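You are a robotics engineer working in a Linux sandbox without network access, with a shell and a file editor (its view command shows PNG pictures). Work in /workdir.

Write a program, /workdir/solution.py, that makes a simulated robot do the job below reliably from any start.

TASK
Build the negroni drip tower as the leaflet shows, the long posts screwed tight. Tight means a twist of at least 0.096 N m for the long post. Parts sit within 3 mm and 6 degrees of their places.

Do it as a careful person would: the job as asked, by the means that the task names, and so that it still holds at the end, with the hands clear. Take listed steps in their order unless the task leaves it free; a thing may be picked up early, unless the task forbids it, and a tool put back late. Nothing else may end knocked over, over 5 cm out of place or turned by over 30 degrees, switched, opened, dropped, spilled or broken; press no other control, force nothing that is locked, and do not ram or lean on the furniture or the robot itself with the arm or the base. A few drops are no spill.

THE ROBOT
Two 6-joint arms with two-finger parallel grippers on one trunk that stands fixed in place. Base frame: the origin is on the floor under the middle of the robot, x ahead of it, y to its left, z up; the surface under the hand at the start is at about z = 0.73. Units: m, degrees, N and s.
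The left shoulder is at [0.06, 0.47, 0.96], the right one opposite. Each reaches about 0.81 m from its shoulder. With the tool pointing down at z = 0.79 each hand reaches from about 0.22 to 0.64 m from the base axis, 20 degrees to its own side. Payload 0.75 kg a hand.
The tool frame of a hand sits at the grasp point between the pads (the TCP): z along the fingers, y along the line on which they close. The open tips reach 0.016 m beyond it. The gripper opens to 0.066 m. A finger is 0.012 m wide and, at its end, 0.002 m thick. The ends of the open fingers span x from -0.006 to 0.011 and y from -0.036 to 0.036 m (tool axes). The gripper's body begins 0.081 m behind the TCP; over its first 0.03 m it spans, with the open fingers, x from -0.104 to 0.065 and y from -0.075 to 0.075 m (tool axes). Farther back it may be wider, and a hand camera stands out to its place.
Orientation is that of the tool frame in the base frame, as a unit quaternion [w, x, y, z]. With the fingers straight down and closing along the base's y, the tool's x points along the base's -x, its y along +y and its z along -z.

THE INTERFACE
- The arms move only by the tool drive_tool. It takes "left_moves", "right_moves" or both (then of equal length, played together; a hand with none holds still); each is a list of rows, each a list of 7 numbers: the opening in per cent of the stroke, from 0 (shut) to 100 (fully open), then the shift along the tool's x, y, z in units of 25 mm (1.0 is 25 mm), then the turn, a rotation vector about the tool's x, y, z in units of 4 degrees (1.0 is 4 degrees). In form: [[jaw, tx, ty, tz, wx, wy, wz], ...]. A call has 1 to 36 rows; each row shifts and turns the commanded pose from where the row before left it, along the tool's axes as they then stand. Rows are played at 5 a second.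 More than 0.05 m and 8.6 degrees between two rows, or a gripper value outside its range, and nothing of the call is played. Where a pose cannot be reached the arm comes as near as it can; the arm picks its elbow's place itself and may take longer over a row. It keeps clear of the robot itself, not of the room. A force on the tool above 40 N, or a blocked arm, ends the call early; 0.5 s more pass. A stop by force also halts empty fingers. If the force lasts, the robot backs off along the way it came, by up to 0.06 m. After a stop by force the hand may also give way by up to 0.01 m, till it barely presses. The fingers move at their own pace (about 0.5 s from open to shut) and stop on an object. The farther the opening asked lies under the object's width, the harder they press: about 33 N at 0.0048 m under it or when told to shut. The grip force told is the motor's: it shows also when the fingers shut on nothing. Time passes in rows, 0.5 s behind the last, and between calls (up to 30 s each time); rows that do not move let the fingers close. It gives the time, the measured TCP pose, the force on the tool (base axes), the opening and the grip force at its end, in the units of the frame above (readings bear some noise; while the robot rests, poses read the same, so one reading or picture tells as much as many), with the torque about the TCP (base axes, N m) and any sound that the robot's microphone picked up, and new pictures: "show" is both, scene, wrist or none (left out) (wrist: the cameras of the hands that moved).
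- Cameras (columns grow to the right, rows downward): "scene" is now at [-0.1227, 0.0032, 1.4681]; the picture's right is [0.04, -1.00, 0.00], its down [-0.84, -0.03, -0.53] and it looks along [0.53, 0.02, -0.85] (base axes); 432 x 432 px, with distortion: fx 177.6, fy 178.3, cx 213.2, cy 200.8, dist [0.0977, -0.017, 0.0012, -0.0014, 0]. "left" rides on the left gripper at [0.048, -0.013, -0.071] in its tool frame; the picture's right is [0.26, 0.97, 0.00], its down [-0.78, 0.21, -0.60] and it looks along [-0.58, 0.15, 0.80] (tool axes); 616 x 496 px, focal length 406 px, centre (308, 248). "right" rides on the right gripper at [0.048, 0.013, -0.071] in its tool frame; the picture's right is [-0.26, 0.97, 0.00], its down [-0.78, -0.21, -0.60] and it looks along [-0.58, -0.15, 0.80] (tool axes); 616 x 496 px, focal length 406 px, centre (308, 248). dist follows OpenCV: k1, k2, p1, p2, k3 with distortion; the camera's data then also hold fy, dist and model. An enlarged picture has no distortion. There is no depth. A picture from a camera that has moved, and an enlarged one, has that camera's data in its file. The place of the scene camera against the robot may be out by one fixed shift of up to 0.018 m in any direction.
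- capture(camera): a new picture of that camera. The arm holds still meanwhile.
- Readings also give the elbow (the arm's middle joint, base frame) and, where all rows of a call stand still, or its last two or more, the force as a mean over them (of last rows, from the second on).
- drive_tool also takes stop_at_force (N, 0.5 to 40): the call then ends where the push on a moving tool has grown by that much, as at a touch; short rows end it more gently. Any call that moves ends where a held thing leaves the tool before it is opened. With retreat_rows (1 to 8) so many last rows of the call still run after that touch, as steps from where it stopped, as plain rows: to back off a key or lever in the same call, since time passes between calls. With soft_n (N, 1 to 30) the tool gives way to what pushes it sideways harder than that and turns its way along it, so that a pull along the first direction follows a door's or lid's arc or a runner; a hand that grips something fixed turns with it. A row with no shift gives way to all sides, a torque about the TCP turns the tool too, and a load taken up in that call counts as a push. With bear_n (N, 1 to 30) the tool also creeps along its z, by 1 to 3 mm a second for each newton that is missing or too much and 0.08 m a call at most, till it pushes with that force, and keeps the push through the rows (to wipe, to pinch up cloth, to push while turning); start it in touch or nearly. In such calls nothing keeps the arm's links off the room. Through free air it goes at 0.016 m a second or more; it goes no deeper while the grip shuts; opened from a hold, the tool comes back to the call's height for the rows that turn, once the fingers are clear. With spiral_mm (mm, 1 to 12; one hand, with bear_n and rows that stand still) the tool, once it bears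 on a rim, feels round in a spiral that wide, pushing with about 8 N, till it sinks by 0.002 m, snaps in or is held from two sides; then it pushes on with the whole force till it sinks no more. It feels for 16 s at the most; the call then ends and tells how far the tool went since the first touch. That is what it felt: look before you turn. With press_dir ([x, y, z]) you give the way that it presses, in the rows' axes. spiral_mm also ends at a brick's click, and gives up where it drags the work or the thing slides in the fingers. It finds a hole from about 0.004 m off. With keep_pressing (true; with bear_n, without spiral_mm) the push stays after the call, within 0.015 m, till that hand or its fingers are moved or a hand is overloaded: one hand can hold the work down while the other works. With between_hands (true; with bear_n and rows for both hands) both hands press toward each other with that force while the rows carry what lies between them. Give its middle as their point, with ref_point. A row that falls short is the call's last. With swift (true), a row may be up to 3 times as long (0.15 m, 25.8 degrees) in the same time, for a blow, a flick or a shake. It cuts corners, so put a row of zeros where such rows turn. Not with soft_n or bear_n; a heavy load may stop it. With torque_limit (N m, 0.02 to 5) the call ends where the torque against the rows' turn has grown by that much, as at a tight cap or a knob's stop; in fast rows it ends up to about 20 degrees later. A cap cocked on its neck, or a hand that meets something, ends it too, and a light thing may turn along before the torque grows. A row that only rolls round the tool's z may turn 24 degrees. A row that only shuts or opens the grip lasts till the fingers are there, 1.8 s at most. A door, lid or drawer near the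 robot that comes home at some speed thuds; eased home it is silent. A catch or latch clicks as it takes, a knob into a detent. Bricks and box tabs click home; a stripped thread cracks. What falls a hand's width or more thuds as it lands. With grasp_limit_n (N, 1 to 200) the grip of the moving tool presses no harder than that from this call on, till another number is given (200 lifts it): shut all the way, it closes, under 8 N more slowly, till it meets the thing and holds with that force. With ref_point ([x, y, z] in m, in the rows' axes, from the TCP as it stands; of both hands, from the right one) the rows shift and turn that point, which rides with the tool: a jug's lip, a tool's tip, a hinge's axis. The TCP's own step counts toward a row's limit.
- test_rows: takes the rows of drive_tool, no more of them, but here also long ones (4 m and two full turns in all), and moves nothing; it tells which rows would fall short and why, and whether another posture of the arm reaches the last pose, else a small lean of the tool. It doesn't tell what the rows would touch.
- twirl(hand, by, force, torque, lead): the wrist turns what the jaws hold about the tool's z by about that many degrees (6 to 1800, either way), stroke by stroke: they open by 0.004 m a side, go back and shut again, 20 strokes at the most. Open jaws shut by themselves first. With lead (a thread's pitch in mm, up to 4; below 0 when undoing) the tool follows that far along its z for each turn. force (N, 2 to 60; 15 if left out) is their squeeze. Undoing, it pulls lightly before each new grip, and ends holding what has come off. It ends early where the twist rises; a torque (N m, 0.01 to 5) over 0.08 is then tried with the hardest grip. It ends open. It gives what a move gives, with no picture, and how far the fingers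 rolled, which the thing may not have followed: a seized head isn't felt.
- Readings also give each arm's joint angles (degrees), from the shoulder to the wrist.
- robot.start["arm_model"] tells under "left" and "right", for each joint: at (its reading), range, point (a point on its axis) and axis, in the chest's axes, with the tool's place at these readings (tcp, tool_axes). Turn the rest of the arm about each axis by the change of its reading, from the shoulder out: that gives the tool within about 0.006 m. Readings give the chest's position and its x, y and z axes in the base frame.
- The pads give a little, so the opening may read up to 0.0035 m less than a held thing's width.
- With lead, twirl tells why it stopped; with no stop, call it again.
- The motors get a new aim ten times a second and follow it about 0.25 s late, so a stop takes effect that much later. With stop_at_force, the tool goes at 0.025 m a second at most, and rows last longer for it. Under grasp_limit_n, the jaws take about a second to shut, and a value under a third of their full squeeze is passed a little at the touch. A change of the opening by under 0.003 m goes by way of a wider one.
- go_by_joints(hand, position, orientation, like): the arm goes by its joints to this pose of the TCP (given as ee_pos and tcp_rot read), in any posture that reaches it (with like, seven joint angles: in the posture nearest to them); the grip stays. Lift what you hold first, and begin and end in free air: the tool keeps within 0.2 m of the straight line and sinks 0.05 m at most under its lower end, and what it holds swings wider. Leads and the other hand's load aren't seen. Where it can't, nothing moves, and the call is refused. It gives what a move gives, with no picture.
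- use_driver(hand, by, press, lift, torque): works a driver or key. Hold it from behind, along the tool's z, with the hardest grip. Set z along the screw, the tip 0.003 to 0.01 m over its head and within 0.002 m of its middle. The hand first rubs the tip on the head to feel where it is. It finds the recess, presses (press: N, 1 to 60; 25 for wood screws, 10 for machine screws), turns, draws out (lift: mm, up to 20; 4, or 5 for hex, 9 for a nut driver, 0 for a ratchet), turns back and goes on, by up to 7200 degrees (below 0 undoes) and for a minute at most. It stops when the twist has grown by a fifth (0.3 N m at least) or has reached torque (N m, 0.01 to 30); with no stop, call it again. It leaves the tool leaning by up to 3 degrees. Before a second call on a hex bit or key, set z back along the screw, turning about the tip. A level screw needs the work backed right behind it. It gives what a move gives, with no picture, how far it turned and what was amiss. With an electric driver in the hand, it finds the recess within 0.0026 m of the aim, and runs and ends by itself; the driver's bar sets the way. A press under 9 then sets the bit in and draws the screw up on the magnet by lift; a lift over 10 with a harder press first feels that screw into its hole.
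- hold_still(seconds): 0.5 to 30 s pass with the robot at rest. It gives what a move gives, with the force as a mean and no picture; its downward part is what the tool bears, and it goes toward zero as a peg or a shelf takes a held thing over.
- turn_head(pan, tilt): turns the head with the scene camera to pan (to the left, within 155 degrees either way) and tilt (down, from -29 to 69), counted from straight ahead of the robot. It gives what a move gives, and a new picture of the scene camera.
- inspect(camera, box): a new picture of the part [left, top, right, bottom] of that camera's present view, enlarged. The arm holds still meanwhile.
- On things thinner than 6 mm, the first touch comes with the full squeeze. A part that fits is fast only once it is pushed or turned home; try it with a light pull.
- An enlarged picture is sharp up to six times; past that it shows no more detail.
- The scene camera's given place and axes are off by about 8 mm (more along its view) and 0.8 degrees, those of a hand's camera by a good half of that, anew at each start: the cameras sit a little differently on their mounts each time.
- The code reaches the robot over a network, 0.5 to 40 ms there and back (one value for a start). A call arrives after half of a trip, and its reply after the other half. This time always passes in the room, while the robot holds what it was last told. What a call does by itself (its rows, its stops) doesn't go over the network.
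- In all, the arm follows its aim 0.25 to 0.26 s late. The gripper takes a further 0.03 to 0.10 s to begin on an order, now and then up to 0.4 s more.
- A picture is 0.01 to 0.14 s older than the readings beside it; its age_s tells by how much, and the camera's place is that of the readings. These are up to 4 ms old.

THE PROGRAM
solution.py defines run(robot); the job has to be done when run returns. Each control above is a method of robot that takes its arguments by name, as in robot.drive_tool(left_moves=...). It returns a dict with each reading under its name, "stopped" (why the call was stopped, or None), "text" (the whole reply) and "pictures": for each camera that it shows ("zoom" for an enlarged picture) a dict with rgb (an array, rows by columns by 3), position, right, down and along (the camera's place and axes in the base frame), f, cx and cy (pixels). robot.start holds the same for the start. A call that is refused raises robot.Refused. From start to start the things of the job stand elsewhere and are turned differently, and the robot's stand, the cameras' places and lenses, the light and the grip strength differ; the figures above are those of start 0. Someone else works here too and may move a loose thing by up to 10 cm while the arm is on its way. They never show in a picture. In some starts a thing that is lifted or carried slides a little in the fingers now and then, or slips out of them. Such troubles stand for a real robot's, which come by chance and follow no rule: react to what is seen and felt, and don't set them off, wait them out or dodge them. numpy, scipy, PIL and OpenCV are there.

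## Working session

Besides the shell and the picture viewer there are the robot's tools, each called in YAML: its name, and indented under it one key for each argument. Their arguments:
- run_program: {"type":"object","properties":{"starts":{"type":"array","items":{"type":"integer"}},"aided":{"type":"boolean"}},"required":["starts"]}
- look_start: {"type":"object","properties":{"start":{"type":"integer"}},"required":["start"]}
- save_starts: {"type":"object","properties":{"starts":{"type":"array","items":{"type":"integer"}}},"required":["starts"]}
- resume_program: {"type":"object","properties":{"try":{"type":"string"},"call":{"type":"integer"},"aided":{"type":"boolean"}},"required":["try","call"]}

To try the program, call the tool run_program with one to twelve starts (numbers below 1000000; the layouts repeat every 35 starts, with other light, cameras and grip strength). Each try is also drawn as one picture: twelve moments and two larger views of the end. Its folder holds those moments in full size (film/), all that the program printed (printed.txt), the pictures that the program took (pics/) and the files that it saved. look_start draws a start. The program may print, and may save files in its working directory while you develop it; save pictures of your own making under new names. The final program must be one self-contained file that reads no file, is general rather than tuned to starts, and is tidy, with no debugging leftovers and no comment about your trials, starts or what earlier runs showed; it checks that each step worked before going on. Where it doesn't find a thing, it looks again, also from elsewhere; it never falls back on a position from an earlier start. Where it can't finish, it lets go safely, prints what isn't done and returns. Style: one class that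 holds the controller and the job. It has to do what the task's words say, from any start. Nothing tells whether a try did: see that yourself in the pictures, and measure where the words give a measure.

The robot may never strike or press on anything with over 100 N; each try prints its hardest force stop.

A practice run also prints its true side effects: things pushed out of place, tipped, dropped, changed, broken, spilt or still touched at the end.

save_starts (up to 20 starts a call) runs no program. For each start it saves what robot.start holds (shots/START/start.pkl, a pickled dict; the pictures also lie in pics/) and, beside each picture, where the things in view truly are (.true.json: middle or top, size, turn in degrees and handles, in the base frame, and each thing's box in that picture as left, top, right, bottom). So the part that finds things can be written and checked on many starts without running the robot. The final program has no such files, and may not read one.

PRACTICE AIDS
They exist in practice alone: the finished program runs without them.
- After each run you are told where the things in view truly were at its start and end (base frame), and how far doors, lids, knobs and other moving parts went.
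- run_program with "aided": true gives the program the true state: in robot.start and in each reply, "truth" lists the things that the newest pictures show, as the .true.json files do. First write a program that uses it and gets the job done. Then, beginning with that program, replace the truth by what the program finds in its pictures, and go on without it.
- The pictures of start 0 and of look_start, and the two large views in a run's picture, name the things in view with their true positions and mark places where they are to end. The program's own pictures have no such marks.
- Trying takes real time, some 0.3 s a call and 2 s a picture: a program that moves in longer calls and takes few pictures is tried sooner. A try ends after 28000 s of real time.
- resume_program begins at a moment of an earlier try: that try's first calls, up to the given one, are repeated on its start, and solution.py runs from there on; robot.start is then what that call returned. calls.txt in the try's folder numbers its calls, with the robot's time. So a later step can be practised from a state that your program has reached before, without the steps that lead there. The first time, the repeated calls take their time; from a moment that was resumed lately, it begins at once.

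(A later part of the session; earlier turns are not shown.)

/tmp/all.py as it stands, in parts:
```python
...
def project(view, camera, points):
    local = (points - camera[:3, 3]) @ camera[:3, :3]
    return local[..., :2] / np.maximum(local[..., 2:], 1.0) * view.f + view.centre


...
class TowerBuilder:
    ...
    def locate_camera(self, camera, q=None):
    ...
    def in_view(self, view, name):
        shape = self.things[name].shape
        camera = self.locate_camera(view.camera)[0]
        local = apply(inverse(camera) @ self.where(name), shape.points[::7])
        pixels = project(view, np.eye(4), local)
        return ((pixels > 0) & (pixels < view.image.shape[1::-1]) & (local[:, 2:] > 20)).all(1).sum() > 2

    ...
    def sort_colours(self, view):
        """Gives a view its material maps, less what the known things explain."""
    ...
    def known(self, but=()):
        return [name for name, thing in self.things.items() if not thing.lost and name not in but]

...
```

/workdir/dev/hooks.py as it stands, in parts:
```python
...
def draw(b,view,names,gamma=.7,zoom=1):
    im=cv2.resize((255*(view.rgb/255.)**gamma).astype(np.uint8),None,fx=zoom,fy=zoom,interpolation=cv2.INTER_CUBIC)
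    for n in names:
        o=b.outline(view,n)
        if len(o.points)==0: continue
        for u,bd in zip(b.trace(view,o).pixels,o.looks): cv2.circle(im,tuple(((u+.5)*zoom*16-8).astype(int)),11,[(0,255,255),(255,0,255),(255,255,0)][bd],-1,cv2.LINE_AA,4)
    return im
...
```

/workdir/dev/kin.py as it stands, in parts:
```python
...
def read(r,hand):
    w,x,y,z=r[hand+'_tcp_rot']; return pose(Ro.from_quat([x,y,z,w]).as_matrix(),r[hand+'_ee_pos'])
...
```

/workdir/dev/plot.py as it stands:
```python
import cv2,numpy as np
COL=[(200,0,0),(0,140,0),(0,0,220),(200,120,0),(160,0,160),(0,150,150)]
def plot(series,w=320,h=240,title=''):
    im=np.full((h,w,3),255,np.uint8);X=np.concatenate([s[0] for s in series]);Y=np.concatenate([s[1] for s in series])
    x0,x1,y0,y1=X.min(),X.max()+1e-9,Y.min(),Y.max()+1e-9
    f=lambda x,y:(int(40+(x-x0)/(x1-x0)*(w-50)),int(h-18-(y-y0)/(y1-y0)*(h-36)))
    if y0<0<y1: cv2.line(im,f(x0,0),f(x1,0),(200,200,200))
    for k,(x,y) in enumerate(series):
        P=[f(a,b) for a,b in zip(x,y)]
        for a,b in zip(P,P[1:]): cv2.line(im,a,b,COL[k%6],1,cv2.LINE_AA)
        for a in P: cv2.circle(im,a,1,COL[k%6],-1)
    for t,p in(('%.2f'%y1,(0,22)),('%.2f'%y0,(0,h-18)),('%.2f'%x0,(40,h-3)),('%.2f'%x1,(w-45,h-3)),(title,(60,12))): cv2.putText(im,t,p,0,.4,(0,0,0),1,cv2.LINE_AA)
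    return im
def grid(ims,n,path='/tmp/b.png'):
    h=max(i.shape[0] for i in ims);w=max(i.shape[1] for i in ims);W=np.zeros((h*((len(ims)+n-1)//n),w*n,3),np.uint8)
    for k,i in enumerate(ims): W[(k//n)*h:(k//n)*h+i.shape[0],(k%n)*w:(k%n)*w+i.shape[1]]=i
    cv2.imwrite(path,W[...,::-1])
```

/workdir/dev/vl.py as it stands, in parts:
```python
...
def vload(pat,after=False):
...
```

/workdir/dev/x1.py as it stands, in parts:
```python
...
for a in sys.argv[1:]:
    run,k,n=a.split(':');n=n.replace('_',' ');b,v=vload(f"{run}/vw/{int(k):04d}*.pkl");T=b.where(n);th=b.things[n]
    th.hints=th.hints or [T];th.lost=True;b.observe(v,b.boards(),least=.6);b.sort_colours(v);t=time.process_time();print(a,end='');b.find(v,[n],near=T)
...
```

run_program:
  starts: [55,56,57,58,59,60,61,62]
  aided: true

```text
start 55: the program ran to its end; ended at 1647 s after 744 calls; force stops 0; side effects: none; picture: runs/041_start55/film.png
truly, at the start (base frame, m): tower base middle [0.47, 0.05, 0.743], turned -90.0 degrees; short post middle [0.671, 0.244, 0.801], turned -60.0 degrees; short post middle [0.7, 0.192, 0.801], turned -60.0 degrees; finial middle [0.59, 0.084, 0.743], turned -118.0 degrees; dark shelf middle [0.412, 0.337, 0.749], turned -77.0 degrees; pale shelf middle [0.509, 0.36, 0.749], turned -77.0 degrees; flask middle [0.613, -0.011, 0.763], turned -79.0 degrees; copper funnel middle [0.6, -0.228, 0.746], turned -31.0 degrees; infusion chamber middle [0.309, -0.378, 0.758], turned -25.0 degrees; peel basket middle [0.303, -0.187, 0.748], turned 90.0 degrees; drip spreader middle [0.331, -0.057, 0.737], turned 166.0 degrees; drip valve middle [0.638, -0.331, 0.751], turned -104.0 degrees; reservoir middle [0.455, -0.423, 0.76], turned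 2.0 degrees; reservoir lid middle [0.439, -0.161, 0.743], turned -48.0 degrees; long post middle [0.611, 0.348, 0.815], turned 120.0 degrees; long post middle [0.641, 0.296, 0.815], turned 120.0 degrees
truly, at the end (base frame, m): tower base middle [0.302, 0.02, 0.743], turned -88.0 degrees; short post middle [0.305, -0.046, 0.927], turned -132.0 degrees; finial middle [0.299, 0.086, 0.977], turned 70.0 degrees; short post middle [0.299, 0.086, 0.927], turned 169.0 degrees; finial middle [0.305, -0.046, 0.977], turned -176.0 degrees; dark shelf middle [0.302, 0.019, 0.873], turned -88.0 degrees; pale shelf middle [0.302, 0.019, 0.959], turned -88.0 degrees; flask middle [0.302, 0.02, 0.783], turned -118.0 degrees; copper funnel middle [0.302, 0.02, 0.816], turned -28.0 degrees; infusion chamber middle [0.301, 0.019, 0.886], turned 23.0 degrees; peel basket middle [0.301, 0.019, 0.905], turned 136.0 degrees; drip spreader middle [0.301, 0.02, 0.925], turned 168.0 degrees; drip valve middle [0.297, 0.019, 0.967], turned -87.0 degrees; reservoir middle [0.302, 0.02, 1.004], turned 124.0 degrees; reservoir lid middle [0.302, 0.019, 1.04], turned 54.0 degrees; long post middle [0.304, -0.046, 0.819], turned 41.0 degrees
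The tower is built.

start 56: the program ran to its end; ended at 3002 s after 1143 calls; force stops 0; side effects: none; picture: runs/041_start56/film.png
truly, at the start (base frame, m): tower base middle [0.449, 0.059, 0.743], turned 87.0 degrees; short post middle [0.675, 0.259, 0.801], turned -82.0 degrees; finial middle [0.55, 0.011, 0.743], turned 35.0 degrees; short post middle [0.683, 0.199, 0.801], turned -82.0 degrees; finial middle [0.318, 0.162, 0.743], turned 41.0 degrees; dark shelf middle [0.379, 0.277, 0.749], turned -65.0 degrees; pale shelf middle [0.469, 0.32, 0.749], turned -65.0 degrees; flask middle [0.316, 0.048, 0.763], turned -156.0 degrees; copper funnel middle [0.654, 0.128, 0.746], turned -99.0 degrees; infusion chamber middle [0.506, -0.429, 0.758], turned 142.0 degrees; peel basket middle [0.571, -0.054, 0.748], turned -121.0 degrees; drip spreader middle [0.281, -0.198, 0.737], turned -113.0 degrees; drip valve middle [0.429, -0.091, 0.751], turned -54.0 degrees; reservoir middle [0.474, -0.229, 0.76], turned -93.0 degrees; reservoir lid middle [0.338, -0.361, 0.743], turned -75.0 degrees; long post middle [0.658, 0.377, 0.815], turned 98.0 degrees
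truly, at the end (base frame, m): tower base middle [0.302, 0.022, 0.743], turned 86.0 degrees; short post middle [0.298, -0.044, 0.927], turned -65.0 degrees; finial middle [0.55, 0.011, 0.743], turned 35.0 degrees; short post middle [0.307, 0.088, 0.927], turned -93.0 degrees; finial middle [0.477, 0.477, 0.743], turned 86.0 degrees; dark shelf middle [0.302, 0.022, 0.873], turned -94.0 degrees; pale shelf middle [0.443, 0.128, 0.735], turned -93.0 degrees; flask middle [0.302, 0.022, 0.783], turned -148.0 degrees; copper funnel middle [0.302, 0.022, 0.816], turned 170.0 degrees; infusion chamber middle [0.302, 0.021, 0.886], turned -160.0 degrees; peel basket middle [0.302, 0.022, 0.905], turned -110.0 degrees; drip spreader middle [0.302, 0.022, 0.925], turned -27.0 degrees; drip valve middle [0.429, -0.091, 0.751], turned -54.0 degrees; reservoir middle [0.474, -0.229, 0.76], turned -93.0 degrees; reservoir lid middle [0.338, -0.361, 0.743], turned -75.0 degrees; long post middle [0.298, -0.044, 0.819], turned -16.0 degrees
Not done: pale shelf, finial 1, finial 2, valve, reservoir, lid (the pale shelf is not where it was)

start 57: the program ran to its end; ended at 2315 s after 891 calls; force stops 0; side effects: none; picture: runs/041_start57/film.png
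truly, at the start (base frame, m): tower base middle [0.46, 0.086, 0.743], turned 173.0 degrees; short post middle [0.651, 0.276, 0.801], turned -102.0 degrees; short post middle [0.639, 0.217, 0.801], turned -102.0 degrees; finial middle [0.359, -0.017, 0.743], turned 176.0 degrees; dark shelf middle [0.345, 0.377, 0.749], turned -107.0 degrees; pale shelf middle [0.441, 0.348, 0.749], turned -107.0 degrees; flask middle [0.407, -0.131, 0.763], turned -100.0 degrees; copper funnel middle [0.504, -0.075, 0.746], turned -67.0 degrees; infusion chamber middle [0.415, -0.224, 0.758], turned 47.0 degrees; peel basket middle [0.29, -0.198, 0.748], turned -82.0 degrees; drip spreader middle [0.297, 0.034, 0.737], turned -119.0 degrees; drip valve middle [0.42, -0.306, 0.76], turned 88.0 degrees; reservoir middle [0.42, -0.419, 0.76], turned 94.0 degrees; reservoir lid middle [0.315, -0.29, 0.743], turned -2.0 degrees; long post middle [0.677, 0.393, 0.815], turned 78.0 degrees; long post middle [0.664, 0.334, 0.815], turned 78.0 degrees
truly, at the end (base frame, m): tower base middle [0.361, 0.073, 0.743], turned 175.0 degrees; short post middle [0.427, 0.067, 0.927], turned -110.0 degrees; finial middle [0.668, 0.053, 0.739], turned -136.0 degrees; short post middle [0.296, 0.079, 0.927], turned -126.0 degrees; finial middle [0.359, -0.017, 0.743], turned 176.0 degrees; dark shelf middle [0.361, 0.073, 0.873], turned 175.0 degrees; pale shelf middle [0.362, 0.073, 0.959], turned 175.0 degrees; flask middle [0.361, 0.073, 0.783], turned 14.0 degrees; infusion chamber middle [0.36, 0.074, 0.886], turned 2.0 degrees; peel basket middle [0.361, 0.073, 0.905], turned 8.0 degrees; drip spreader middle [0.361, 0.072, 0.925], turned -142.0 degrees; drip valve middle [0.42, -0.306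, 0.76], turned 88.0 degrees; reservoir middle [0.42, -0.419, 0.76], turned 94.0 degrees; reservoir lid middle [0.315, -0.29, 0.743], turned -2.0 degrees; long post middle [0.296, 0.079, 0.819], turned 40.0 degrees; shelf rest middle [0.393, 0.362, 0.737], turned -107.0 degrees
Not done: finial 1, finial 2, valve, reservoir, lid (there is no way to bring the finial 1 to its place)

start 58: the program ran to its end; ended at 1793 s after 799 calls; force stops 0; side effects: none; picture: runs/041_start58/film.png
truly, at the start (base frame, m): tower base middle [0.481, 0.124, 0.743], turned -92.0 degrees; short post middle [0.678, 0.322, 0.801], turned -62.0 degrees; short post middle [0.706, 0.269, 0.801], turned -62.0 degrees; dark shelf middle [0.405, 0.43, 0.749], turned -95.0 degrees; pale shelf middle [0.505, 0.42, 0.749], turned -95.0 degrees; flask middle [0.409, -0.377, 0.763], turned 123.0 degrees; copper funnel middle [0.582, 0.02, 0.746], turned -29.0 degrees; infusion chamber middle [0.527, -0.366, 0.758], turned -166.0 degrees; peel basket middle [0.38, -0.099, 0.748], turned 107.0 degrees; drip spreader middle [0.32, 0.12, 0.737], turned -170.0 degrees; drip valve middle [0.309, -0.096, 0.751], turned 109.0 degrees; reservoir middle [0.629, -0.198, 0.756], turned -87.0 degrees; reservoir lid middle [0.359, -0.181, 0.743], turned -58.0 degrees; long post middle [0.622, 0.428, 0.815], turned 118.0 degrees; long post middle [0.65, 0.375, 0.815], turned 118.0 degrees; shelf rest middle [0.455, 0.425, 0.737], turned -95.0 degrees
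truly, at the end (base frame, m): tower base middle [0.302, 0.044, 0.743], turned -91.0 degrees; short post middle [0.301, -0.022, 0.927], turned -120.0 degrees; finial middle [0.304, 0.11, 0.977], turned -48.0 degrees; short post middle [0.304, 0.11, 0.927], turned -121.0 degrees; finial middle [0.301, -0.022, 0.977], turned -9.0 degrees; dark shelf middle [0.302, 0.045, 0.873], turned -91.0 degrees; pale shelf middle [0.302, 0.044, 0.959], turned -91.0 degrees; flask middle [0.302, 0.044, 0.783], turned -121.0 degrees; copper funnel middle [0.302, 0.044, 0.816], turned 94.0 degrees; infusion chamber middle [0.303, 0.045, 0.886], turned -123.0 degrees; peel basket middle [0.303, 0.044, 0.905], turned 93.0 degrees; drip spreader middle [0.302, 0.044, 0.925], turned 172.0 degrees; drip valve middle [0.297, 0.044, 0.967], turned -92.0 degrees; reservoir middle [0.303, 0.044, 1.004], turned 21.0 degrees; reservoir lid middle [0.303, 0.043, 1.04], turned -151.0 degrees; long post middle [0.301, -0.022, 0.819], turned 68.0 degrees
The tower is built.

start 59: the program ran to its end; ended at 4988 s after 1960 calls; force stops 0; side effects: none; picture: runs/041_start59/film.png
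truly, at the start (base frame, m): tower base middle [0.616, 0.1, 0.743], turned -178.0 degrees; short post middle [0.602, 0.285, 0.801], turned -120.0 degrees; finial middle [0.442, 0.123, 0.743], turned -70.0 degrees; short post middle [0.572, 0.233, 0.801], turned -120.0 degrees; finial middle [0.426, -0.124, 0.743], turned 28.0 degrees; dark shelf middle [0.297, 0.285, 0.749], turned -96.0 degrees; pale shelf middle [0.397, 0.274, 0.749], turned -96.0 degrees; flask middle [0.308, 0.047, 0.763], turned 81.0 degrees; copper funnel middle [0.461, -0.226, 0.746], turned -93.0 degrees; infusion chamber middle [0.53, -0.078, 0.758], turned -79.0 degrees; peel basket middle [0.433, 0.014, 0.748], turned -102.0 degrees; drip spreader middle [0.318, -0.052, 0.737], turned 156.0 degrees; drip valve middle [0.291, -0.378, 0.751], turned -42.0 degrees; reservoir middle [0.599, -0.24, 0.76], turned 99.0 degrees; reservoir lid middle [0.306, -0.245, 0.743], turned -116.0 degrees; long post middle [0.662, 0.389, 0.815], turned 60.0 degrees
truly, at the end (base frame, m): tower base middle [0.333, 0.043, 0.743], turned -176.0 degrees; short post middle [0.602, 0.285, 0.801], turned -120.0 degrees; finial middle [0.515, 0.47, 0.743], turned -24.0 degrees; short post middle [0.572, 0.233, 0.801], turned -120.0 degrees; finial middle [0.426, -0.124, 0.743], turned 28.0 degrees; dark shelf middle [0.333, 0.042, 0.873], turned 4.0 degrees; pale shelf middle [0.397, 0.274, 0.749], turned -96.0 degrees; flask middle [0.333, 0.043, 0.783], turned 97.0 degrees; infusion chamber middle [0.508, 0.595, 0.753], turned -4.0 degrees; peel basket middle [0.506, 0.576, 0.753], turned -7.0 degrees; drip spreader middle [0.34, -0.039, 0.754], turned 179.0 degrees; drip valve middle [0.291, -0.378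, 0.751], turned -42.0 degrees; reservoir middle [0.599, -0.24, 0.76], turned 99.0 degrees; reservoir lid middle [0.306, -0.245, 0.743], turned -116.0 degrees; long post middle [0.267, 0.038, 0.819], turned 28.0 degrees; long post middle [0.399, 0.048, 0.819], turned 21.0 degrees
Not done: spreader, short post 1, short post 2, pale shelf, finial 1, finial 2, valve, reservoir, lid (not found: spreader)

start 60: the program ran to its end; ended at 2246 s after 886 calls; force stops 0; side effects: none; picture: runs/041_start60/film.png
truly, at the start (base frame, m): tower base middle [0.485, 0.046, 0.743], turned 178.0 degrees; short post middle [0.561, 0.316, 0.801], turned -113.0 degrees; finial middle [0.45, -0.214, 0.743], turned 35.0 degrees; short post middle [0.538, 0.261, 0.801], turned -113.0 degrees; finial middle [0.543, 0.162, 0.743], turned 110.0 degrees; dark shelf middle [0.301, 0.243, 0.749], turned -84.0 degrees; pale shelf middle [0.401, 0.254, 0.749], turned -84.0 degrees; flask middle [0.457, -0.43, 0.763], turned -41.0 degrees; copper funnel middle [0.588, -0.054, 0.746], turned 12.0 degrees; infusion chamber middle [0.287, -0.013, 0.758], turned 53.0 degrees; peel basket middle [0.328, 0.086, 0.748], turned -59.0 degrees; drip spreader middle [0.353, -0.272, 0.737], turned 111.0 degrees; drip valve middle [0.591, -0.423, 0.751], turned -174.0 degrees; reservoir middle [0.474, -0.117, 0.755], turned 70.0 degrees; reservoir lid middle [0.317, -0.392, 0.743], turned -8.0 degrees; long post middle [0.607, 0.427, 0.815], turned 67.0 degrees
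truly, at the end (base frame, m): tower base middle [0.354, 0.04, 0.743], turned -179.0 degrees; short post middle [0.288, 0.039, 0.927], turned -58.0 degrees; finial middle [0.42, 0.042, 0.977], turned 127.0 degrees; short post middle [0.42, 0.042, 0.927], turned -101.0 degrees; finial middle [0.288, 0.039, 0.977], turned 82.0 degrees; dark shelf middle [0.354, 0.04, 0.873], turned -179.0 degrees; pale shelf middle [0.354, 0.04, 0.959], turned 1.0 degrees; flask middle [0.353, 0.041, 0.783], turned 155.0 degrees; copper funnel middle [0.354, 0.041, 0.816], turned 60.0 degrees; infusion chamber middle [0.353, 0.04, 0.886], turned 46.0 degrees; peel basket middle [0.353, 0.039, 0.905], turned -65.0 degrees; drip spreader middle [0.353, 0.04, 0.925], turned -129.0 degrees; drip valve middle [0.354, 0.046, 0.967], turned 179.0 degrees; reservoir middle [0.354, 0.04, 1.004], turned -5.0 degrees; reservoir lid middle [0.354, 0.04, 1.04], turned 158.0 degrees; long post middle [0.288, 0.039, 0.819], turned -21.0 degrees
The tower is built.

start 61: the program ran to its end; ended at 2347 s after 814 calls; force stops 0; side effects: none; picture: runs/041_start61/film.png
truly, at the start (base frame, m): tower base middle [0.42, -0.054, 0.743], turned -2.0 degrees; short post middle [0.55, 0.179, 0.801], turned -85.0 degrees; finial middle [0.613, -0.015, 0.743], turned 175.0 degrees; short post middle [0.555, 0.119, 0.801], turned -85.0 degrees; dark shelf middle [0.316, 0.241, 0.749], turned -95.0 degrees; pale shelf middle [0.416, 0.232, 0.749], turned -95.0 degrees; flask middle [0.423, -0.273, 0.763], turned -79.0 degrees; copper funnel middle [0.501, -0.176, 0.746], turned -98.0 degrees; infusion chamber middle [0.437, -0.57, 0.758], turned -55.0 degrees; peel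 basket middle [0.384, -0.19, 0.748], turned 85.0 degrees; drip spreader middle [0.542, -0.506, 0.737], turned -13.0 degrees; drip valve middle [0.309, -0.472, 0.751], turned -115.0 degrees; reservoir middle [0.618, -0.486, 0.755], turned 92.0 degrees; reservoir lid middle [0.297, -0.297, 0.743], turned -72.0 degrees; long post middle [0.541, 0.298, 0.815], turned 95.0 degrees; long post middle [0.546, 0.238, 0.815], turned 95.0 degrees
truly, at the end (base frame, m): tower base middle [0.339, 0.042, 0.743], turned -4.0 degrees; short post middle [0.55, 0.179, 0.801], turned -85.0 degrees; finial middle [0.613, -0.015, 0.743], turned 175.0 degrees; short post middle [0.555, 0.119, 0.801], turned -85.0 degrees; finial middle [0.497, 0.476, 0.743], turned 53.0 degrees; dark shelf middle [0.339, 0.042, 0.873], turned -4.0 degrees; pale shelf middle [0.416, 0.232, 0.749], turned -95.0 degrees; flask middle [0.339, 0.043, 0.783], turned -128.0 degrees; copper funnel middle [0.339, 0.043, 0.816], turned -87.0 degrees; infusion chamber middle [0.339, 0.042, 0.886], turned -14.0 degrees; peel basket middle [0.355, -0.202, 0.752], turned 122.0 degrees; drip spreader middle [0.542, -0.506, 0.737], turned -13.0 degrees; drip valve middle [0.309, -0.472, 0.751], turned -115.0 degrees; reservoir middle [0.618, -0.486, 0.755], turned 92.0 degrees; reservoir lid middle [0.297, -0.297, 0.743], turned -72.0 degrees; long post middle [0.405, 0.037, 0.819], turned 79.0 degrees
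^^^^^^^^^^^^^^^^^
  File "solution.py", line 463, in sample
    return cv2.remap(image, pixels[..., 0], pixels[..., 1], mode, borderMode=cv2.BORDER_REPLICATE)
           ~~~~~~~~~^^^^^^^^^^^^^^^^^^^^^^^^^^^^^^^^^^^^^^^^^^^^^^^^^^^^^^^^^^^^^^^^^^^^^^^^^^^^^^
cv2.error: OpenCV(4.12.0) /io/opencv/modules/imgproc/src/imgwarp.cpp:1703: error: (-215:Assertion failed) !_map1.empty() in function 'remap'

start 62: the program ran to its end; ended at 2192 s after 687 calls; force stops 0; side effects: none; picture: runs/041_start62/film.png
truly, at the start (base frame, m): tower base middle [0.499, 0.086, 0.743], turned 19.0 degrees; short post middle [0.589, 0.309, 0.801], turned -103.0 degrees; finial middle [0.298, 0.024, 0.743], turned 145.0 degrees; short post middle [0.576, 0.25, 0.801], turned -103.0 degrees; dark shelf middle [0.35, 0.331, 0.749], turned -86.0 degrees; pale shelf middle [0.45, 0.337, 0.749], turned -86.0 degrees; flask middle [0.454, -0.082, 0.763], turned -90.0 degrees; copper funnel middle [0.651, 0.124, 0.746], turned -48.0 degrees; infusion chamber middle [0.606, -0.197, 0.758], turned -82.0 degrees; peel basket middle [0.309, -0.116, 0.748], turned -25.0 degrees; drip spreader middle [0.318, -0.204, 0.737], turned 71.0 degrees; drip valve middle [0.515, -0.433, 0.751], turned -171.0 degrees; reservoir middle [0.392, -0.41, 0.76], turned 69.0 degrees; reservoir lid middle [0.3, -0.337, 0.743], turned -145.0 degrees; long post middle [0.616, 0.426, 0.815], turned 77.0 degrees; long post middle [0.602, 0.367, 0.815], turned 77.0 degrees
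truly, at the end (base frame, m): tower base middle [0.361, 0.054, 0.743], turned 22.0 degrees; short post middle [0.589, 0.309, 0.801], turned -103.0 degrees; short post middle [0.576, 0.25, 0.801], turned -103.0 degrees; dark shelf middle [0.35, 0.331, 0.749], turned -86.0 degrees; pale shelf middle [0.45, 0.337, 0.749], turned -86.0 degrees; flask middle [0.361, 0.054, 0.783], turned 22.0 degrees; copper funnel middle [0.318, 0.057, 0.772], turned -74.0 degrees; infusion chamber middle [0.606, -0.197, 0.758], turned -82.0 degrees; peel basket middle [0.309, -0.116, 0.748], turned -25.0 degrees; drip spreader middle [0.318, -0.204, 0.737], turned 71.0 degrees; drip valve middle [0.515, -0.433, 0.751], turned -171.0 degrees; reservoir middle [0.392, -0.41, 0.76], turned 69.0 degrees; reservoir lid middle [0.3, -0.337, 0.743], turned -145.0 degrees; long post middle [0.299, 0.029, 0.819], turned 16.0 degrees; long post middle [0.422, 0.078, 0.819], turned 15.0 degrees; shelf rest middle [0.4, 0.334, 0.737], turned -86.0 degrees
Not done: funnel, dark shelf, chamber, basket, spreader, short post 1, short post 2, pale shelf, finial 1, finial 2, valve, reservoir, lid (there is no way to bring the funnel to its place)
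```

```bash
cd /workdir; for k in 55 56 57 58 59 60 61 62; do echo == $k; grep "^!!\|^END" runs/041_start$k/log.txt | grep -v "injected" | cut -c1-170; done; grep -A22 Traceback runs/041_start61/log.txt | grep -v "\^\^\|~~" | tail -16; grep -B3 "cv2.error" runs/041_start61/log.txt | head
```

```text
== 55
!! call 409 pick['spreader'] Failure the spreader is not where it was ['pick', 'look_before', 'miss']
!! DROP valve [465.2 -32.9 890.1 y-178 t0.3]
!! DROP lid [429.5 -162.0 808.1 y10 t1.3]
END calls 742 pics 230 cpu 156 wall 1523 undone [] MB 362
== 56
!! DROP funnel [409.7 30.6 870.6 y18 t6.6]
!! call 451 pick['chamber'] Failure the chamber is not where it was ['pick', 'look_before', 'miss']
!! DROP pale shelf [456.6 126.6 770.2 y87 t0.5]
!! call 635 pick['pale shelf'] Failure the pale shelf is not where it was ['pick', 'grip', 'grip', 'miss']
!! call 712 pick['pale shelf'] Failure the pale shelf is not where it was ['pick', 'look_before', 'miss']
!! call 753 pick['pale shelf'] Failure the pale shelf is not where it was ['pick', 'grip', 'grip', 'miss']
!! call 781 pick['pale shelf'] Failure the pale shelf is not where it was ['pick', 'look_before', 'miss']
!! call 862 pick['pale shelf'] Failure the pale shelf is not where it was ['pick', 'look_before', 'miss']
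!! call 942 pick['pale shelf'] Failure the pale shelf is not where it was ['pick', 'grip', 'grip', 'miss']
!! call 966 pick['pale shelf'] Failure the pale shelf is not where it was ['pick', 'look_before', 'miss']
!! call 1049 pick['pale shelf'] Failure the pale shelf is not where it was ['pick', 'grip', 'grip', 'miss']
!! call 1075 pick['pale shelf'] Failure the pale shelf is not where it was ['pick', 'look_before', 'miss']
!! call 1113 pick['pale shelf'] Failure the pale shelf is not where it was ['pick', 'grip', 'grip', 'miss']
!! call 1136 pick['pale shelf'] Failure the pale shelf is not where it was ['pick', 'look_before', 'miss']
END calls 1141 pics 478 cpu 872 wall 3247 undone ['pale shelf', 'finial 1', 'finial 2', 'valve', 'reservoir', 'lid'] MB 409
== 57
!! DROP dark shelf [348.4 384.7 780.7 y70 t0.2]
!! DROP chamber [416.2 -204.2 762.4 y5 t2.0]
!! DROP finial 1 [628.9 115.3 805.1 y1 t1.1]
!! call 637 install['finial 1'] Failure there is no way to bring the finial 1 to its place ['install']
!! call 665 install['finial 1'] Failure there is no way to bring the finial 1 to its place ['install']
!! call 689 install['finial 1'] Failure there is no way to bring the finial 1 to its place ['install']
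!! call 713 install['finial 1'] Failure there is no way to bring the finial 1 to its place ['install']
!! call 739 install['finial 1'] Failure there is no way to bring the finial 1 to its place ['install']
!! call 763 install['finial 1'] Failure there is no way to bring the finial 1 to its place ['install']
!! call 789 install['finial 1'] Failure there is no way to bring the finial 1 to its place ['install']
!! call 810 install['finial 1'] Failure there is no way to bring the finial 1 to its place ['install']
!! call 834 install['finial 1'] Failure there is no way to bring the finial 1 to its place ['install']
!! call 860 install['finial 1'] Failure there is no way to bring the finial 1 to its place ['install']
!! call 884 install['finial 1'] Failure there is no way to bring the finial 1 to its place ['install']
END calls 889 pics 344 cpu 520 wall 2411 undone ['finial 1', 'finial 2', 'valve', 'reservoir', 'lid'] MB 348
== 58
!! DROP flask [449.3 -154.5 866.2 y9 t4.7]
!! call 397 pick['funnel'] Failure the funnel is not where it was ['pick', 'look_before', 'miss']
!! DROP dark shelf [434.2 162.4 806.4 y88 t0.4]
END calls 797 pics 246 cpu 192 wall 1647 undone [] MB 387
== 59
!! DROP chamber [418.8 -68.3 768.0 y3 t0.1]
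!! DROP spreader [303.8 -11.1 952.6 y-4 t1.9]
!! call 575 relocate['spreader'] Failure the spreader is not where it was ['relocate', 'set_aside', 'miss']
!! call 689 survey[] Failure not found: spreader ['survey']
!! call 805 survey[] Failure not found: spreader ['survey']
!! call 918 survey[] Failure not found: spreader ['survey']
!! call 1033 survey[] Failure not found: spreader ['survey']
!! call 1147 survey[] Failure not found: spreader ['survey']
!! call 1262 survey[] Failure not found: spreader ['survey']
!! call 1389 survey[] Failure not found: spreader ['survey']
!! call 1532 survey[] Failure not found: spreader ['survey']
!! call 1673 survey[] Failure not found: spreader ['survey']
!! call 1813 survey[] Failure not found: spreader ['survey']
!! call 1954 survey[] Failure not found: spreader ['survey']
END calls 1958 pics 942 cpu 776 wall 4103 undone ['spreader', 'short post 1', 'short post 2', 'pale shelf', 'finial 1', 'finial 2', 'valve', 'reservoir', 'lid'] MB 464
== 60
!! call 99 relocate['chamber'] Failure the left arm was stopped: stopped in row 1 (left hand): the held thing left the tool; the commanded pose is now the measured one ['
!! DROP dark shelf [316.4 180.1 794.3 y-178 t0.6]
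!! call 448 pick['dark shelf'] Failure the dark shelf is not where it was ['pick', 'look_before', 'miss']
!! DROP short post 2 [412.2 74.9 955.3 y-118 t0.9]
!! call 664 pick['short post 2'] Failure the short post 2 is not where it was ['pick', 'look_before', 'miss']
END calls 884 pics 285 cpu 482 wall 2363 undone [] MB 382
== 61
!! call 87 pick['finial 2'] Failure the finial 2 is not where it was ['pick', 'look_before', 'miss']
!! DROP long post 2 [409.0 122.2 800.0 y-103 t0.4]
!! DROP basket [378.2 -174.3 766.9 y-2 t0.5]
!! call 564 survey[] Failure not found: basket ['survey']
!! call 705 survey[] Failure not found: basket ['survey']
END calls 812 pics 330 cpu 565 wall 2393 undone ['basket', 'spreader', 'short post 1', 'short post 2', 'pale shelf', 'finial 1', 'finial 2', 'valve', 'reservoir', 'lid'] 
== 62
!! DROP funnel [371.1 58.7 928.1 y-51 t0.1]
!! call 339 install['funnel'] Failure there is no way to bring the funnel to its place ['install']
!! call 357 install['funnel'] Failure there is no way to bring the funnel to its place ['install']
!! call 376 install['funnel'] Failure there is no way to bring the funnel to its place ['install']
!! call 395 install['funnel'] Failure there is no way to bring the funnel to its place ['install']
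!! call 414 install['funnel'] Failure there is no way to bring the funnel to its place ['install']
!! call 439 install['funnel'] Failure there is no way to bring the funnel to its place ['install']
!! call 458 install['funnel'] Failure there is no way to bring the funnel to its place ['install']
!! call 479 install['funnel'] Failure there is no way to bring the funnel to its place ['install']
!! call 535 install['funnel'] Failure there is no way to bring the funnel to its place ['install']
!! call 604 install['funnel'] Failure there is no way to bring the funnel to its place ['install']
!! call 629 install['funnel'] Failure there is no way to bring the funnel to its place ['install']
!! call 662 install['funnel'] Failure there is no way to bring the funnel to its place ['install']
!! call 680 install['funnel'] Failure there is no way to bring the funnel to its place ['install']
END calls 685 pics 278 cpu 2330 wall 4193 undone ['funnel', 'dark shelf', 'chamber', 'basket', 'spreader', 'short post 1', 'short post 2', 'pale shelf', 'finial 1', 'fini
Traceback (most recent call last):
  File "solution.py", line 2514, in run
    try: b.build()
  File "solution.py", line 2353, in build
    self.survey()
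  File "solution.py", line 2456, in g
    try: r=f(s,*a,**k)
  File "solution.py", line 1845, in survey
    self.scan(count)
  File "solution.py", line 2456, in g
    try: r=f(s,*a,**k)
  File "solution.py", line 1814, in scan
    self.find_all(view)
  File "solution.py", line 2456, in g
    try: r=f(s,*a,**k)
  File "solution.py", line 1751, in find_all
  File "solution.py", line 463, in sample
    return cv2.remap(image, pixels[..., 0], pixels[..., 1], mode, borderMode=cv2.BORDER_REPLICATE)
           ~~~~~~~~~^^^^^^^^^^^^^^^^^^^^^^^^^^^^^^^^^^^^^^^^^^^^^^^^^^^^^^^^^^^^^^^^^^^^^^^^^^^^^^
cv2.error: OpenCV(4.12.0) /io/opencv/modules/imgproc/src/imgwarp.cpp:1703: error: (-215:Assertion failed) !_map1.empty() in function 'remap'
```

```bash
cd /workdir && grep -A60 Traceback runs/041_start61/log.txt | grep "File" | tail -9; n=$(grep -n "DROP basket" runs/041_start61/log.txt | cut -d: -f1); tail -n +$n runs/041_start61/log.txt | grep -v "^  go" | grep "basket\|^[a-z]" | cut -c1-170 | head -70
```

```text
  File "solution.py", line 2456, in g
  File "solution.py", line 1751, in find_all
  File "solution.py", line 1729, in find
  File "solution.py", line 1603, in accept
  File "solution.py", line 1623, in try_reversed
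  File "solution.py", line 1611, in evidence
  File "solution.py", line 508, in find_edges
  File "solution.py", line 508, in <genexpr>
  File "solution.py", line 463, in sample
!! DROP basket [378.2 -174.3 766.9 y-2 t0.5]
!! call 434 install['basket'] Failure injected drop ['install', 'place', 'hover', 'carry_low', 'travel', 'follow', 'follow', 'drive']
withdraw[] call 434 t=1016.3 cpu=147
survey[] call 438 t=1026.7 cpu=147
  find_all 449 missing ['basket']
  find_all 449 missing ['basket']
scan[2] call 449 t=None cpu=155
  find_all 451 missing ['basket']
  find_all 453 missing ['basket']
  find_all 465 missing ['basket']
  find_all 465 missing ['basket']
scan[8] call 465 t=None cpu=168
  find_all 467 missing ['basket']
  find_all 469 missing ['basket']
  find_all 471 missing ['basket']
  find_all 473 missing ['basket']
  find_all 475 missing ['basket']
  find_all 477 missing ['basket']
  find_all 479 missing ['basket']
  find_all 481 missing ['basket']
  find_all 493 missing ['basket']
  find_all 493 missing ['basket']
scan[28] call 493 t=None cpu=202
  find_all 495 missing ['basket']
  find_all 497 missing ['basket']
  find_all 499 missing ['basket']
  see 501 right basket:0.77/6.0
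  ex 505 basket [367 200 768] err[ 12 402  16] t162/81 LOST
  find_all 508 missing ['basket']
  ex 513 basket [444 180 755] err[ 89 382   3] t162/81 LOST
  find_all 516 missing ['basket']
  find_all 519 missing ['basket']
  find_all 524 missing ['basket']
  find_all 528 missing ['basket']
  find_all 531 missing ['basket']
  find_all 533 missing ['basket']
  find_all 536 missing ['basket']
  find_all 538 missing ['basket']
  find_all 541 missing ['basket']
  find_all 544 missing ['basket']
  find_all 547 missing ['basket']
  find_all 549 missing ['basket']
  find_all 552 missing ['basket']
  find_all 554 missing ['basket']
  find_all 556 missing ['basket']
  find_all 558 missing ['basket']
  find_all 560 missing ['basket']
  find_all 562 missing ['basket']
  find_all 564 missing ['basket']
!! call 564 survey[] Failure not found: basket ['survey']
withdraw[] call 564 t=1485.2 cpu=302
survey[] call 568 t=1494.1 cpu=302
  find_all 579 missing ['basket']
  find_all 579 missing ['basket']
scan[2] call 579 t=None cpu=310
  find_all 581 missing ['basket']
  find_all 584 missing ['basket']
  find_all 596 missing ['basket']
  find_all 596 missing ['basket']
scan[8] call 596 t=None cpu=322
  find_all 598 missing ['basket']
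  find_all 601 missing ['basket']
  find_all 603 missing ['basket']
  find_all 606 missing ['basket']
  find_all 608 missing ['basket']
  find_all 611 missing ['basket']
  find_all 615 missing ['basket']
  find_all 619 missing ['basket']
  find_all 631 missing ['basket']
  find_all 631 missing ['basket']
```

```bash
cd /workdir && cat > /tmp/t2.py <<'E'
exec(open('/workdir/dev/vl.py').read())
from plot import grid
ims=[]
for k in (449,451,453,467):
    b,v=vload(f'041_start61/vw/{k:04d}*.pkl');u=project(v,b.locate_camera(v.camera)[0],np.array([355,-202,752.]));print(k,v.camera,u)
    b.sort_colours(v);z=3 if v.camera=='scene' else 2
    im=cv2.resize((255*(v.rgb/255.)**.7).astype(np.uint8),None,fx=z,fy=z,interpolation=cv2.INTER_CUBIC)
    ims.append(cv2.getRectSubPix(im,(400,400),tuple(map(float,u*z))))
    m=cv2.resize((255*np.dstack([v.materials['steel'],v.unexplained['steel'],v.materials['copper']])).astype(np.uint8),None,fx=z,fy=z)
    ims.append(cv2.getRectSubPix(m,(400,400),tuple(map(float,u*z))))
grid(ims,4)
E
OMP_NUM_THREADS=1 python3 /tmp/t2.py
```

```text
449 scene [961.02 551.48]
451 right [246.67 141.19]
453 right [286.52  39.11]
467 right [230.26 187.89]
```

View /tmp/b.png

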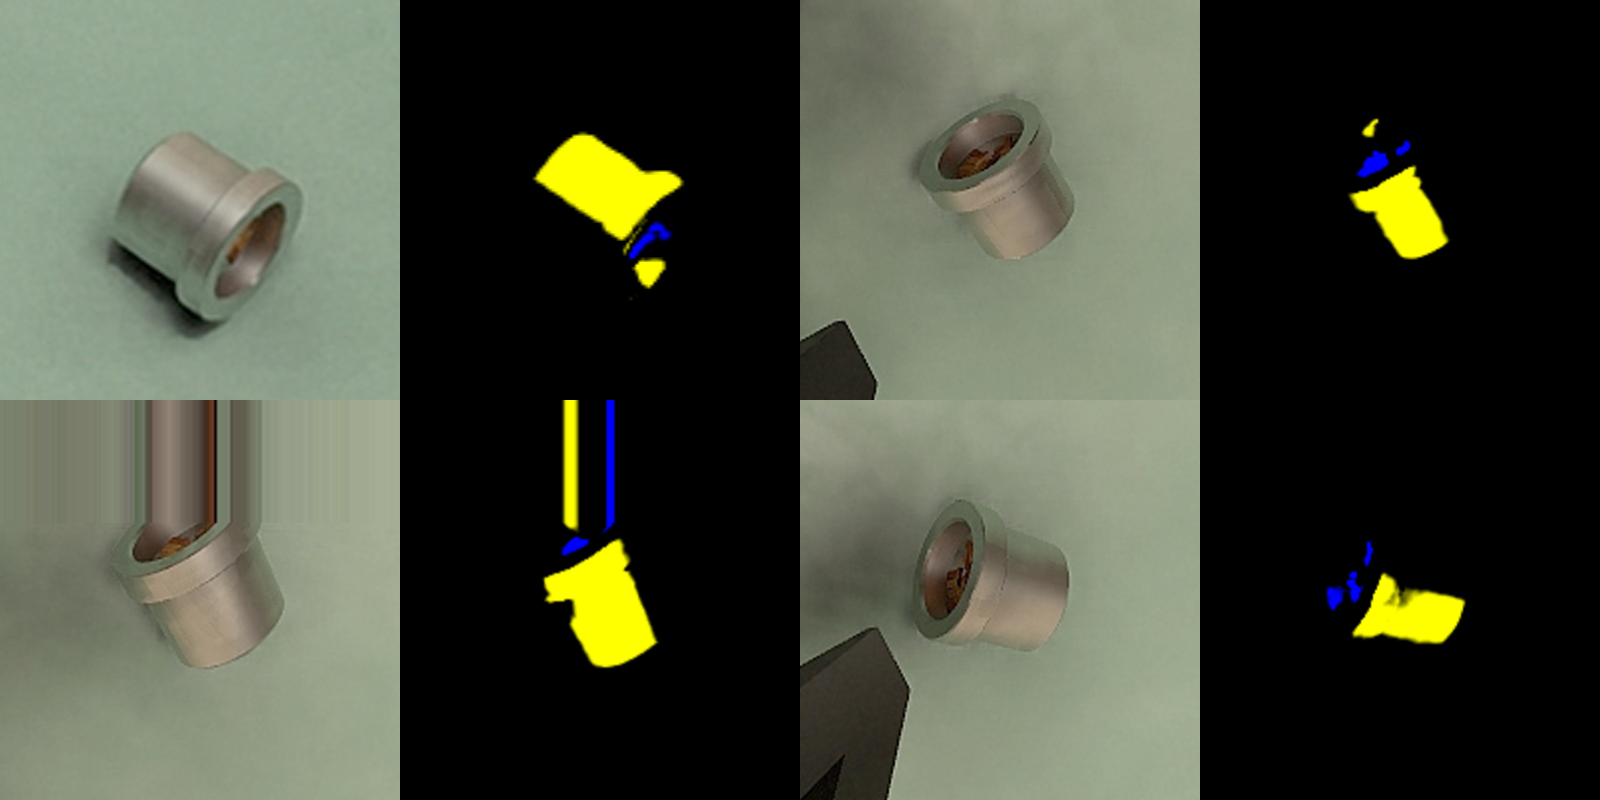

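```bash
cd /workdir && n=$(grep -n "DROP pale" runs/041_start56/log.txt | cut -d: -f1); tail -n +$n runs/041_start56/log.txt | grep "paleshelf\|pale shelf\|^[a-z]\|go 63[0-5]" | cut -c1-200 | head -64
```

```text
!! DROP pale shelf [456.6 126.6 770.2 y87 t0.5]
!! call 608 install['pale shelf'] Failure injected drop ['install', 'place', 'hover', 'carry_low', 'travel', 'follow', 'follow', 'drive']
withdraw[] call 608 t=1645.3 cpu=435
survey[] call 613 t=1658.2 cpu=435
  see 624 scene paleshelf:0.82/2.3
  see 627 left rack:0.97/0.0 paleshelf:0.03/0.0
  see 627 left paleshelf:0.44/4.6
  see 629 left rack:1.00/0.0 paleshelf:0.29/0.0
  see 629 left paleshelf:0.51/1.6
  ex 629 pale shelf [681 260 760] err[238 132  25] t4/0 dyaw10.9
scan[2] call 629 t=1680.8 cpu=445
work[] call 629 t=1680.8 cpu=445
install['pale shelf'] call 629 t=1680.8 cpu=447
  go 630 l 27 q [  7  57  48  35  64 -88] err [ 0.8   0.99 -2.12] 0.21 F [-16.2   0.8   2.1] gap 66.0
  see 631 left paleshelf:0.49/6.3
  go 632 l 3 q [  8  60  47  36  60 -89] err [-1.13  0.57 -1.04] 0.45 F [-13.6   2.9   3.1] gap 66.0
  go 633 l 5 q [  9  66  40  35  60 -88] err [ 0.38 -0.55 -0.36] 0.43 F [-15.8   3.    3.3] gap 66.0
!! call 635 pick['pale shelf'] Failure the pale shelf is not where it was ['pick', 'grip', 'grip', 'miss']
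withdraw[] call 635 t=1697.2 cpu=447
survey[] call 641 t=1713.0 cpu=447
  see 652 scene paleshelf:0.82/1.3
  see 654 left rack:0.88/0.0 paleshelf:0.46/0.0
  see 654 left paleshelf:0.56/8.3
  see 656 left rack:0.77/0.0 paleshelf:0.01/0.0
  see 656 left paleshelf:0.23/0.7
  see 658 left rack:0.85/0.0 paleshelf:0.06/0.0
  see 658 left paleshelf:0.52/1.1
  see 660 left rack:0.75/0.0 paleshelf:0.44/0.0
  see 660 left paleshelf:0.57/2.7
  ex 660 pale shelf [672 315 763] err[229 187  28] t3/0 dyaw10.9 LOST
  see 660 scene paleshelf:0.62/2.7
  see 662 left rack:0.93/0.0 paleshelf:0.82/15.0
  see 662 left paleshelf:0.46/6.4
  see 664 left rack:0.89/0.0 paleshelf:0.13/0.0
  see 664 left paleshelf:0.56/9.3
  see 666 left rack:0.87/0.0 paleshelf:0.31/0.0
  see 666 left paleshelf:0.55/1.8
  see 668 left rack:0.89/0.0 paleshelf:0.01/0.0
  see 668 left paleshelf:0.31/1.3
  ex 668 pale shelf [676 273 765] err[233 145  30] t3/0 dyaw10.2 LOST
scan[2] call 668 t=1783.5 cpu=475
  see 670 left paleshelf:0.52/6.5
  see 672 left rack:1.00/0.0 paleshelf:0.38/0.0
  see 672 left paleshelf:0.59/11.0
  see 674 left rack:0.91/0.0 paleshelf:0.32/0.0
  see 674 left paleshelf:0.52/2.3
  see 676 left rack:0.98/0.0 paleshelf:0.43/0.0
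  see 676 left paleshelf:0.51/4.7
  see 678 left rack:0.79/0.0 paleshelf:0.42/0.0
  see 678 left paleshelf:0.48/2.1
  ex 678 pale shelf [678 273 764] err[235 145  29] t3/0 dyaw10.3 LOST
  see 680 left paleshelf:0.50/5.8
  see 682 left rack:0.82/0.0 paleshelf:0.32/0.0
  see 682 left paleshelf:0.54/6.6
  see 684 left rack:0.99/0.0 paleshelf:0.40/0.0
  see 684 left paleshelf:0.53/5.6
  see 686 left rack:0.85/0.0 paleshelf:0.30/0.0
  see 686 left paleshelf:0.44/2.4
  see 688 left rack:0.97/0.0 paleshelf:0.05/0.0
  see 688 left paleshelf:0.52/1.9
  ex 688 pale shelf [672 307 762] err[229 179  27] t3/0 dyaw10.8 LOST
  see 704 left rack:1.00/0.0 paleshelf:0.58/0.0
  see 704 left paleshelf:0.48/1.3
  see 706 left rack:0.95/0.0 paleshelf:0.24/0.0
```

```bash
cd /workdir && n=$(grep -n "DROP spreader" runs/041_start59/log.txt | cut -d: -f1); tail -n +$n runs/041_start59/log.txt | grep "spreader\|^[a-z]\|held" | cut -c1-220 | head -44; cat > /tmp/t2.py <<'E'
exec(open('/workdir/dev/vl.py').read())
from plot import grid
ims=[]
for run,k,p in [a.split(':') for a in sys.argv[1:]]:
    b,v=vload(f'{run}/vw/{int(k):04d}*.pkl',True);u=project(v,b.locate_camera(v.camera)[0],np.array(eval(p),float));z=2 if v.camera=='scene' else 1
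    for names in ([],b.known()): 
        im=cv2.getRectSubPix(draw(b,v,[n for n in names if b.in_view(v,n)],zoom=z),(450,450),tuple(map(float,u*z)));cv2.putText(im,run[4:]+':'+k,(5,14),0,.5,(255,255,0),1);ims.append(im)
grid(ims,4)
E
cp /tmp/t2.py dev/at.py; ls runs/041_start59/vw | grep -v after | awk '$0>"052" && $0<"059"' | tr '\n' ' '
```

```text
!! DROP spreader [303.8 -11.1 952.6 y-4 t1.9]
!! call 515 install['spreader'] Failure injected drop ['install', 'place', 'hover', 'travel', 'follow', 'follow', 'drive']
withdraw[] call 515 t=1161.7 cpu=121
survey[] call 520 t=1174.9 cpu=121
  find_all 531 missing ['spreader']
  find_all 531 missing ['spreader']
scan[2] call 531 t=None cpu=123
  find_all 534 missing ['spreader']
  find_all 536 missing ['spreader']
  find_all 548 missing ['spreader']
  find_all 548 missing ['spreader']
scan[8] call 548 t=None cpu=129
  see 550 left spreader:0.71/3.2
  see 552 left spreader:0.55/7.6
  see 552 left spreader:0.73/3.8
  ex 552 spreader [315  44 920] err[-25  83 166] t177/90
work[] call 552 t=1236.6 cpu=144
relocate['spreader'] call 552 t=1236.6 cpu=145
  see 555 left spreader:0.60/1.5
  held left tilt 116 gap 45.5 cost 11
  see 560 left spreader:0.57/0.3
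  see 560 left spreader:0.62/1.9
  see 563 left spreader:0.42/0.0
  see 563 left spreader:0.56/1.8
  slid 563 spreader [4.1 -5.7 -0.7 y-54 t62.2]
  see 567 left spreader:0.57/0.1
  see 567 left spreader:0.47/0.4
  lower 567 spreader -1.1
  see 570 left spreader:0.32/0.0
  see 573 left spreader:0.45/0.4
  see 573 left spreader:0.30/4.2
  ex 575 spreader [472 570 738] err[132 609 -16] t180/90 LOST
!! call 575 relocate['spreader'] Failure the spreader is not where it was ['relocate', 'set_aside', 'miss']
withdraw[] call 575 t=1323.2 cpu=192
survey[] call 580 t=1335.0 cpu=192
  find_all 591 missing ['spreader']
  find_all 591 missing ['spreader']
scan[2] call 591 t=None cpu=194
  find_all 593 missing ['spreader']
  find_all 595 missing ['spreader']
  find_all 607 missing ['spreader']
  find_all 607 missing ['spreader']
scan[8] call 607 t=None cpu=197
  find_all 609 missing ['spreader']
0531_pano.pkl 0534.pkl 0536.pkl 0548_pano.pkl 0550.pkl 0552.pkl 0555.pkl 0560.pkl 0563.pkl 0567.pkl 0570.pkl 0573.pkl 0575.pkl 
```

```bash
cd /workdir && OMP_NUM_THREADS=1 python3 dev/at.py 041_start59:531:340,-39,790 041_start59:534:340,-39,754 041_start59:536:340,-39,754 041_start59:550:330,43,900 041_start59:552:330,43,900 041_start56:624:500,180,735
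```

```text
(no output)
```

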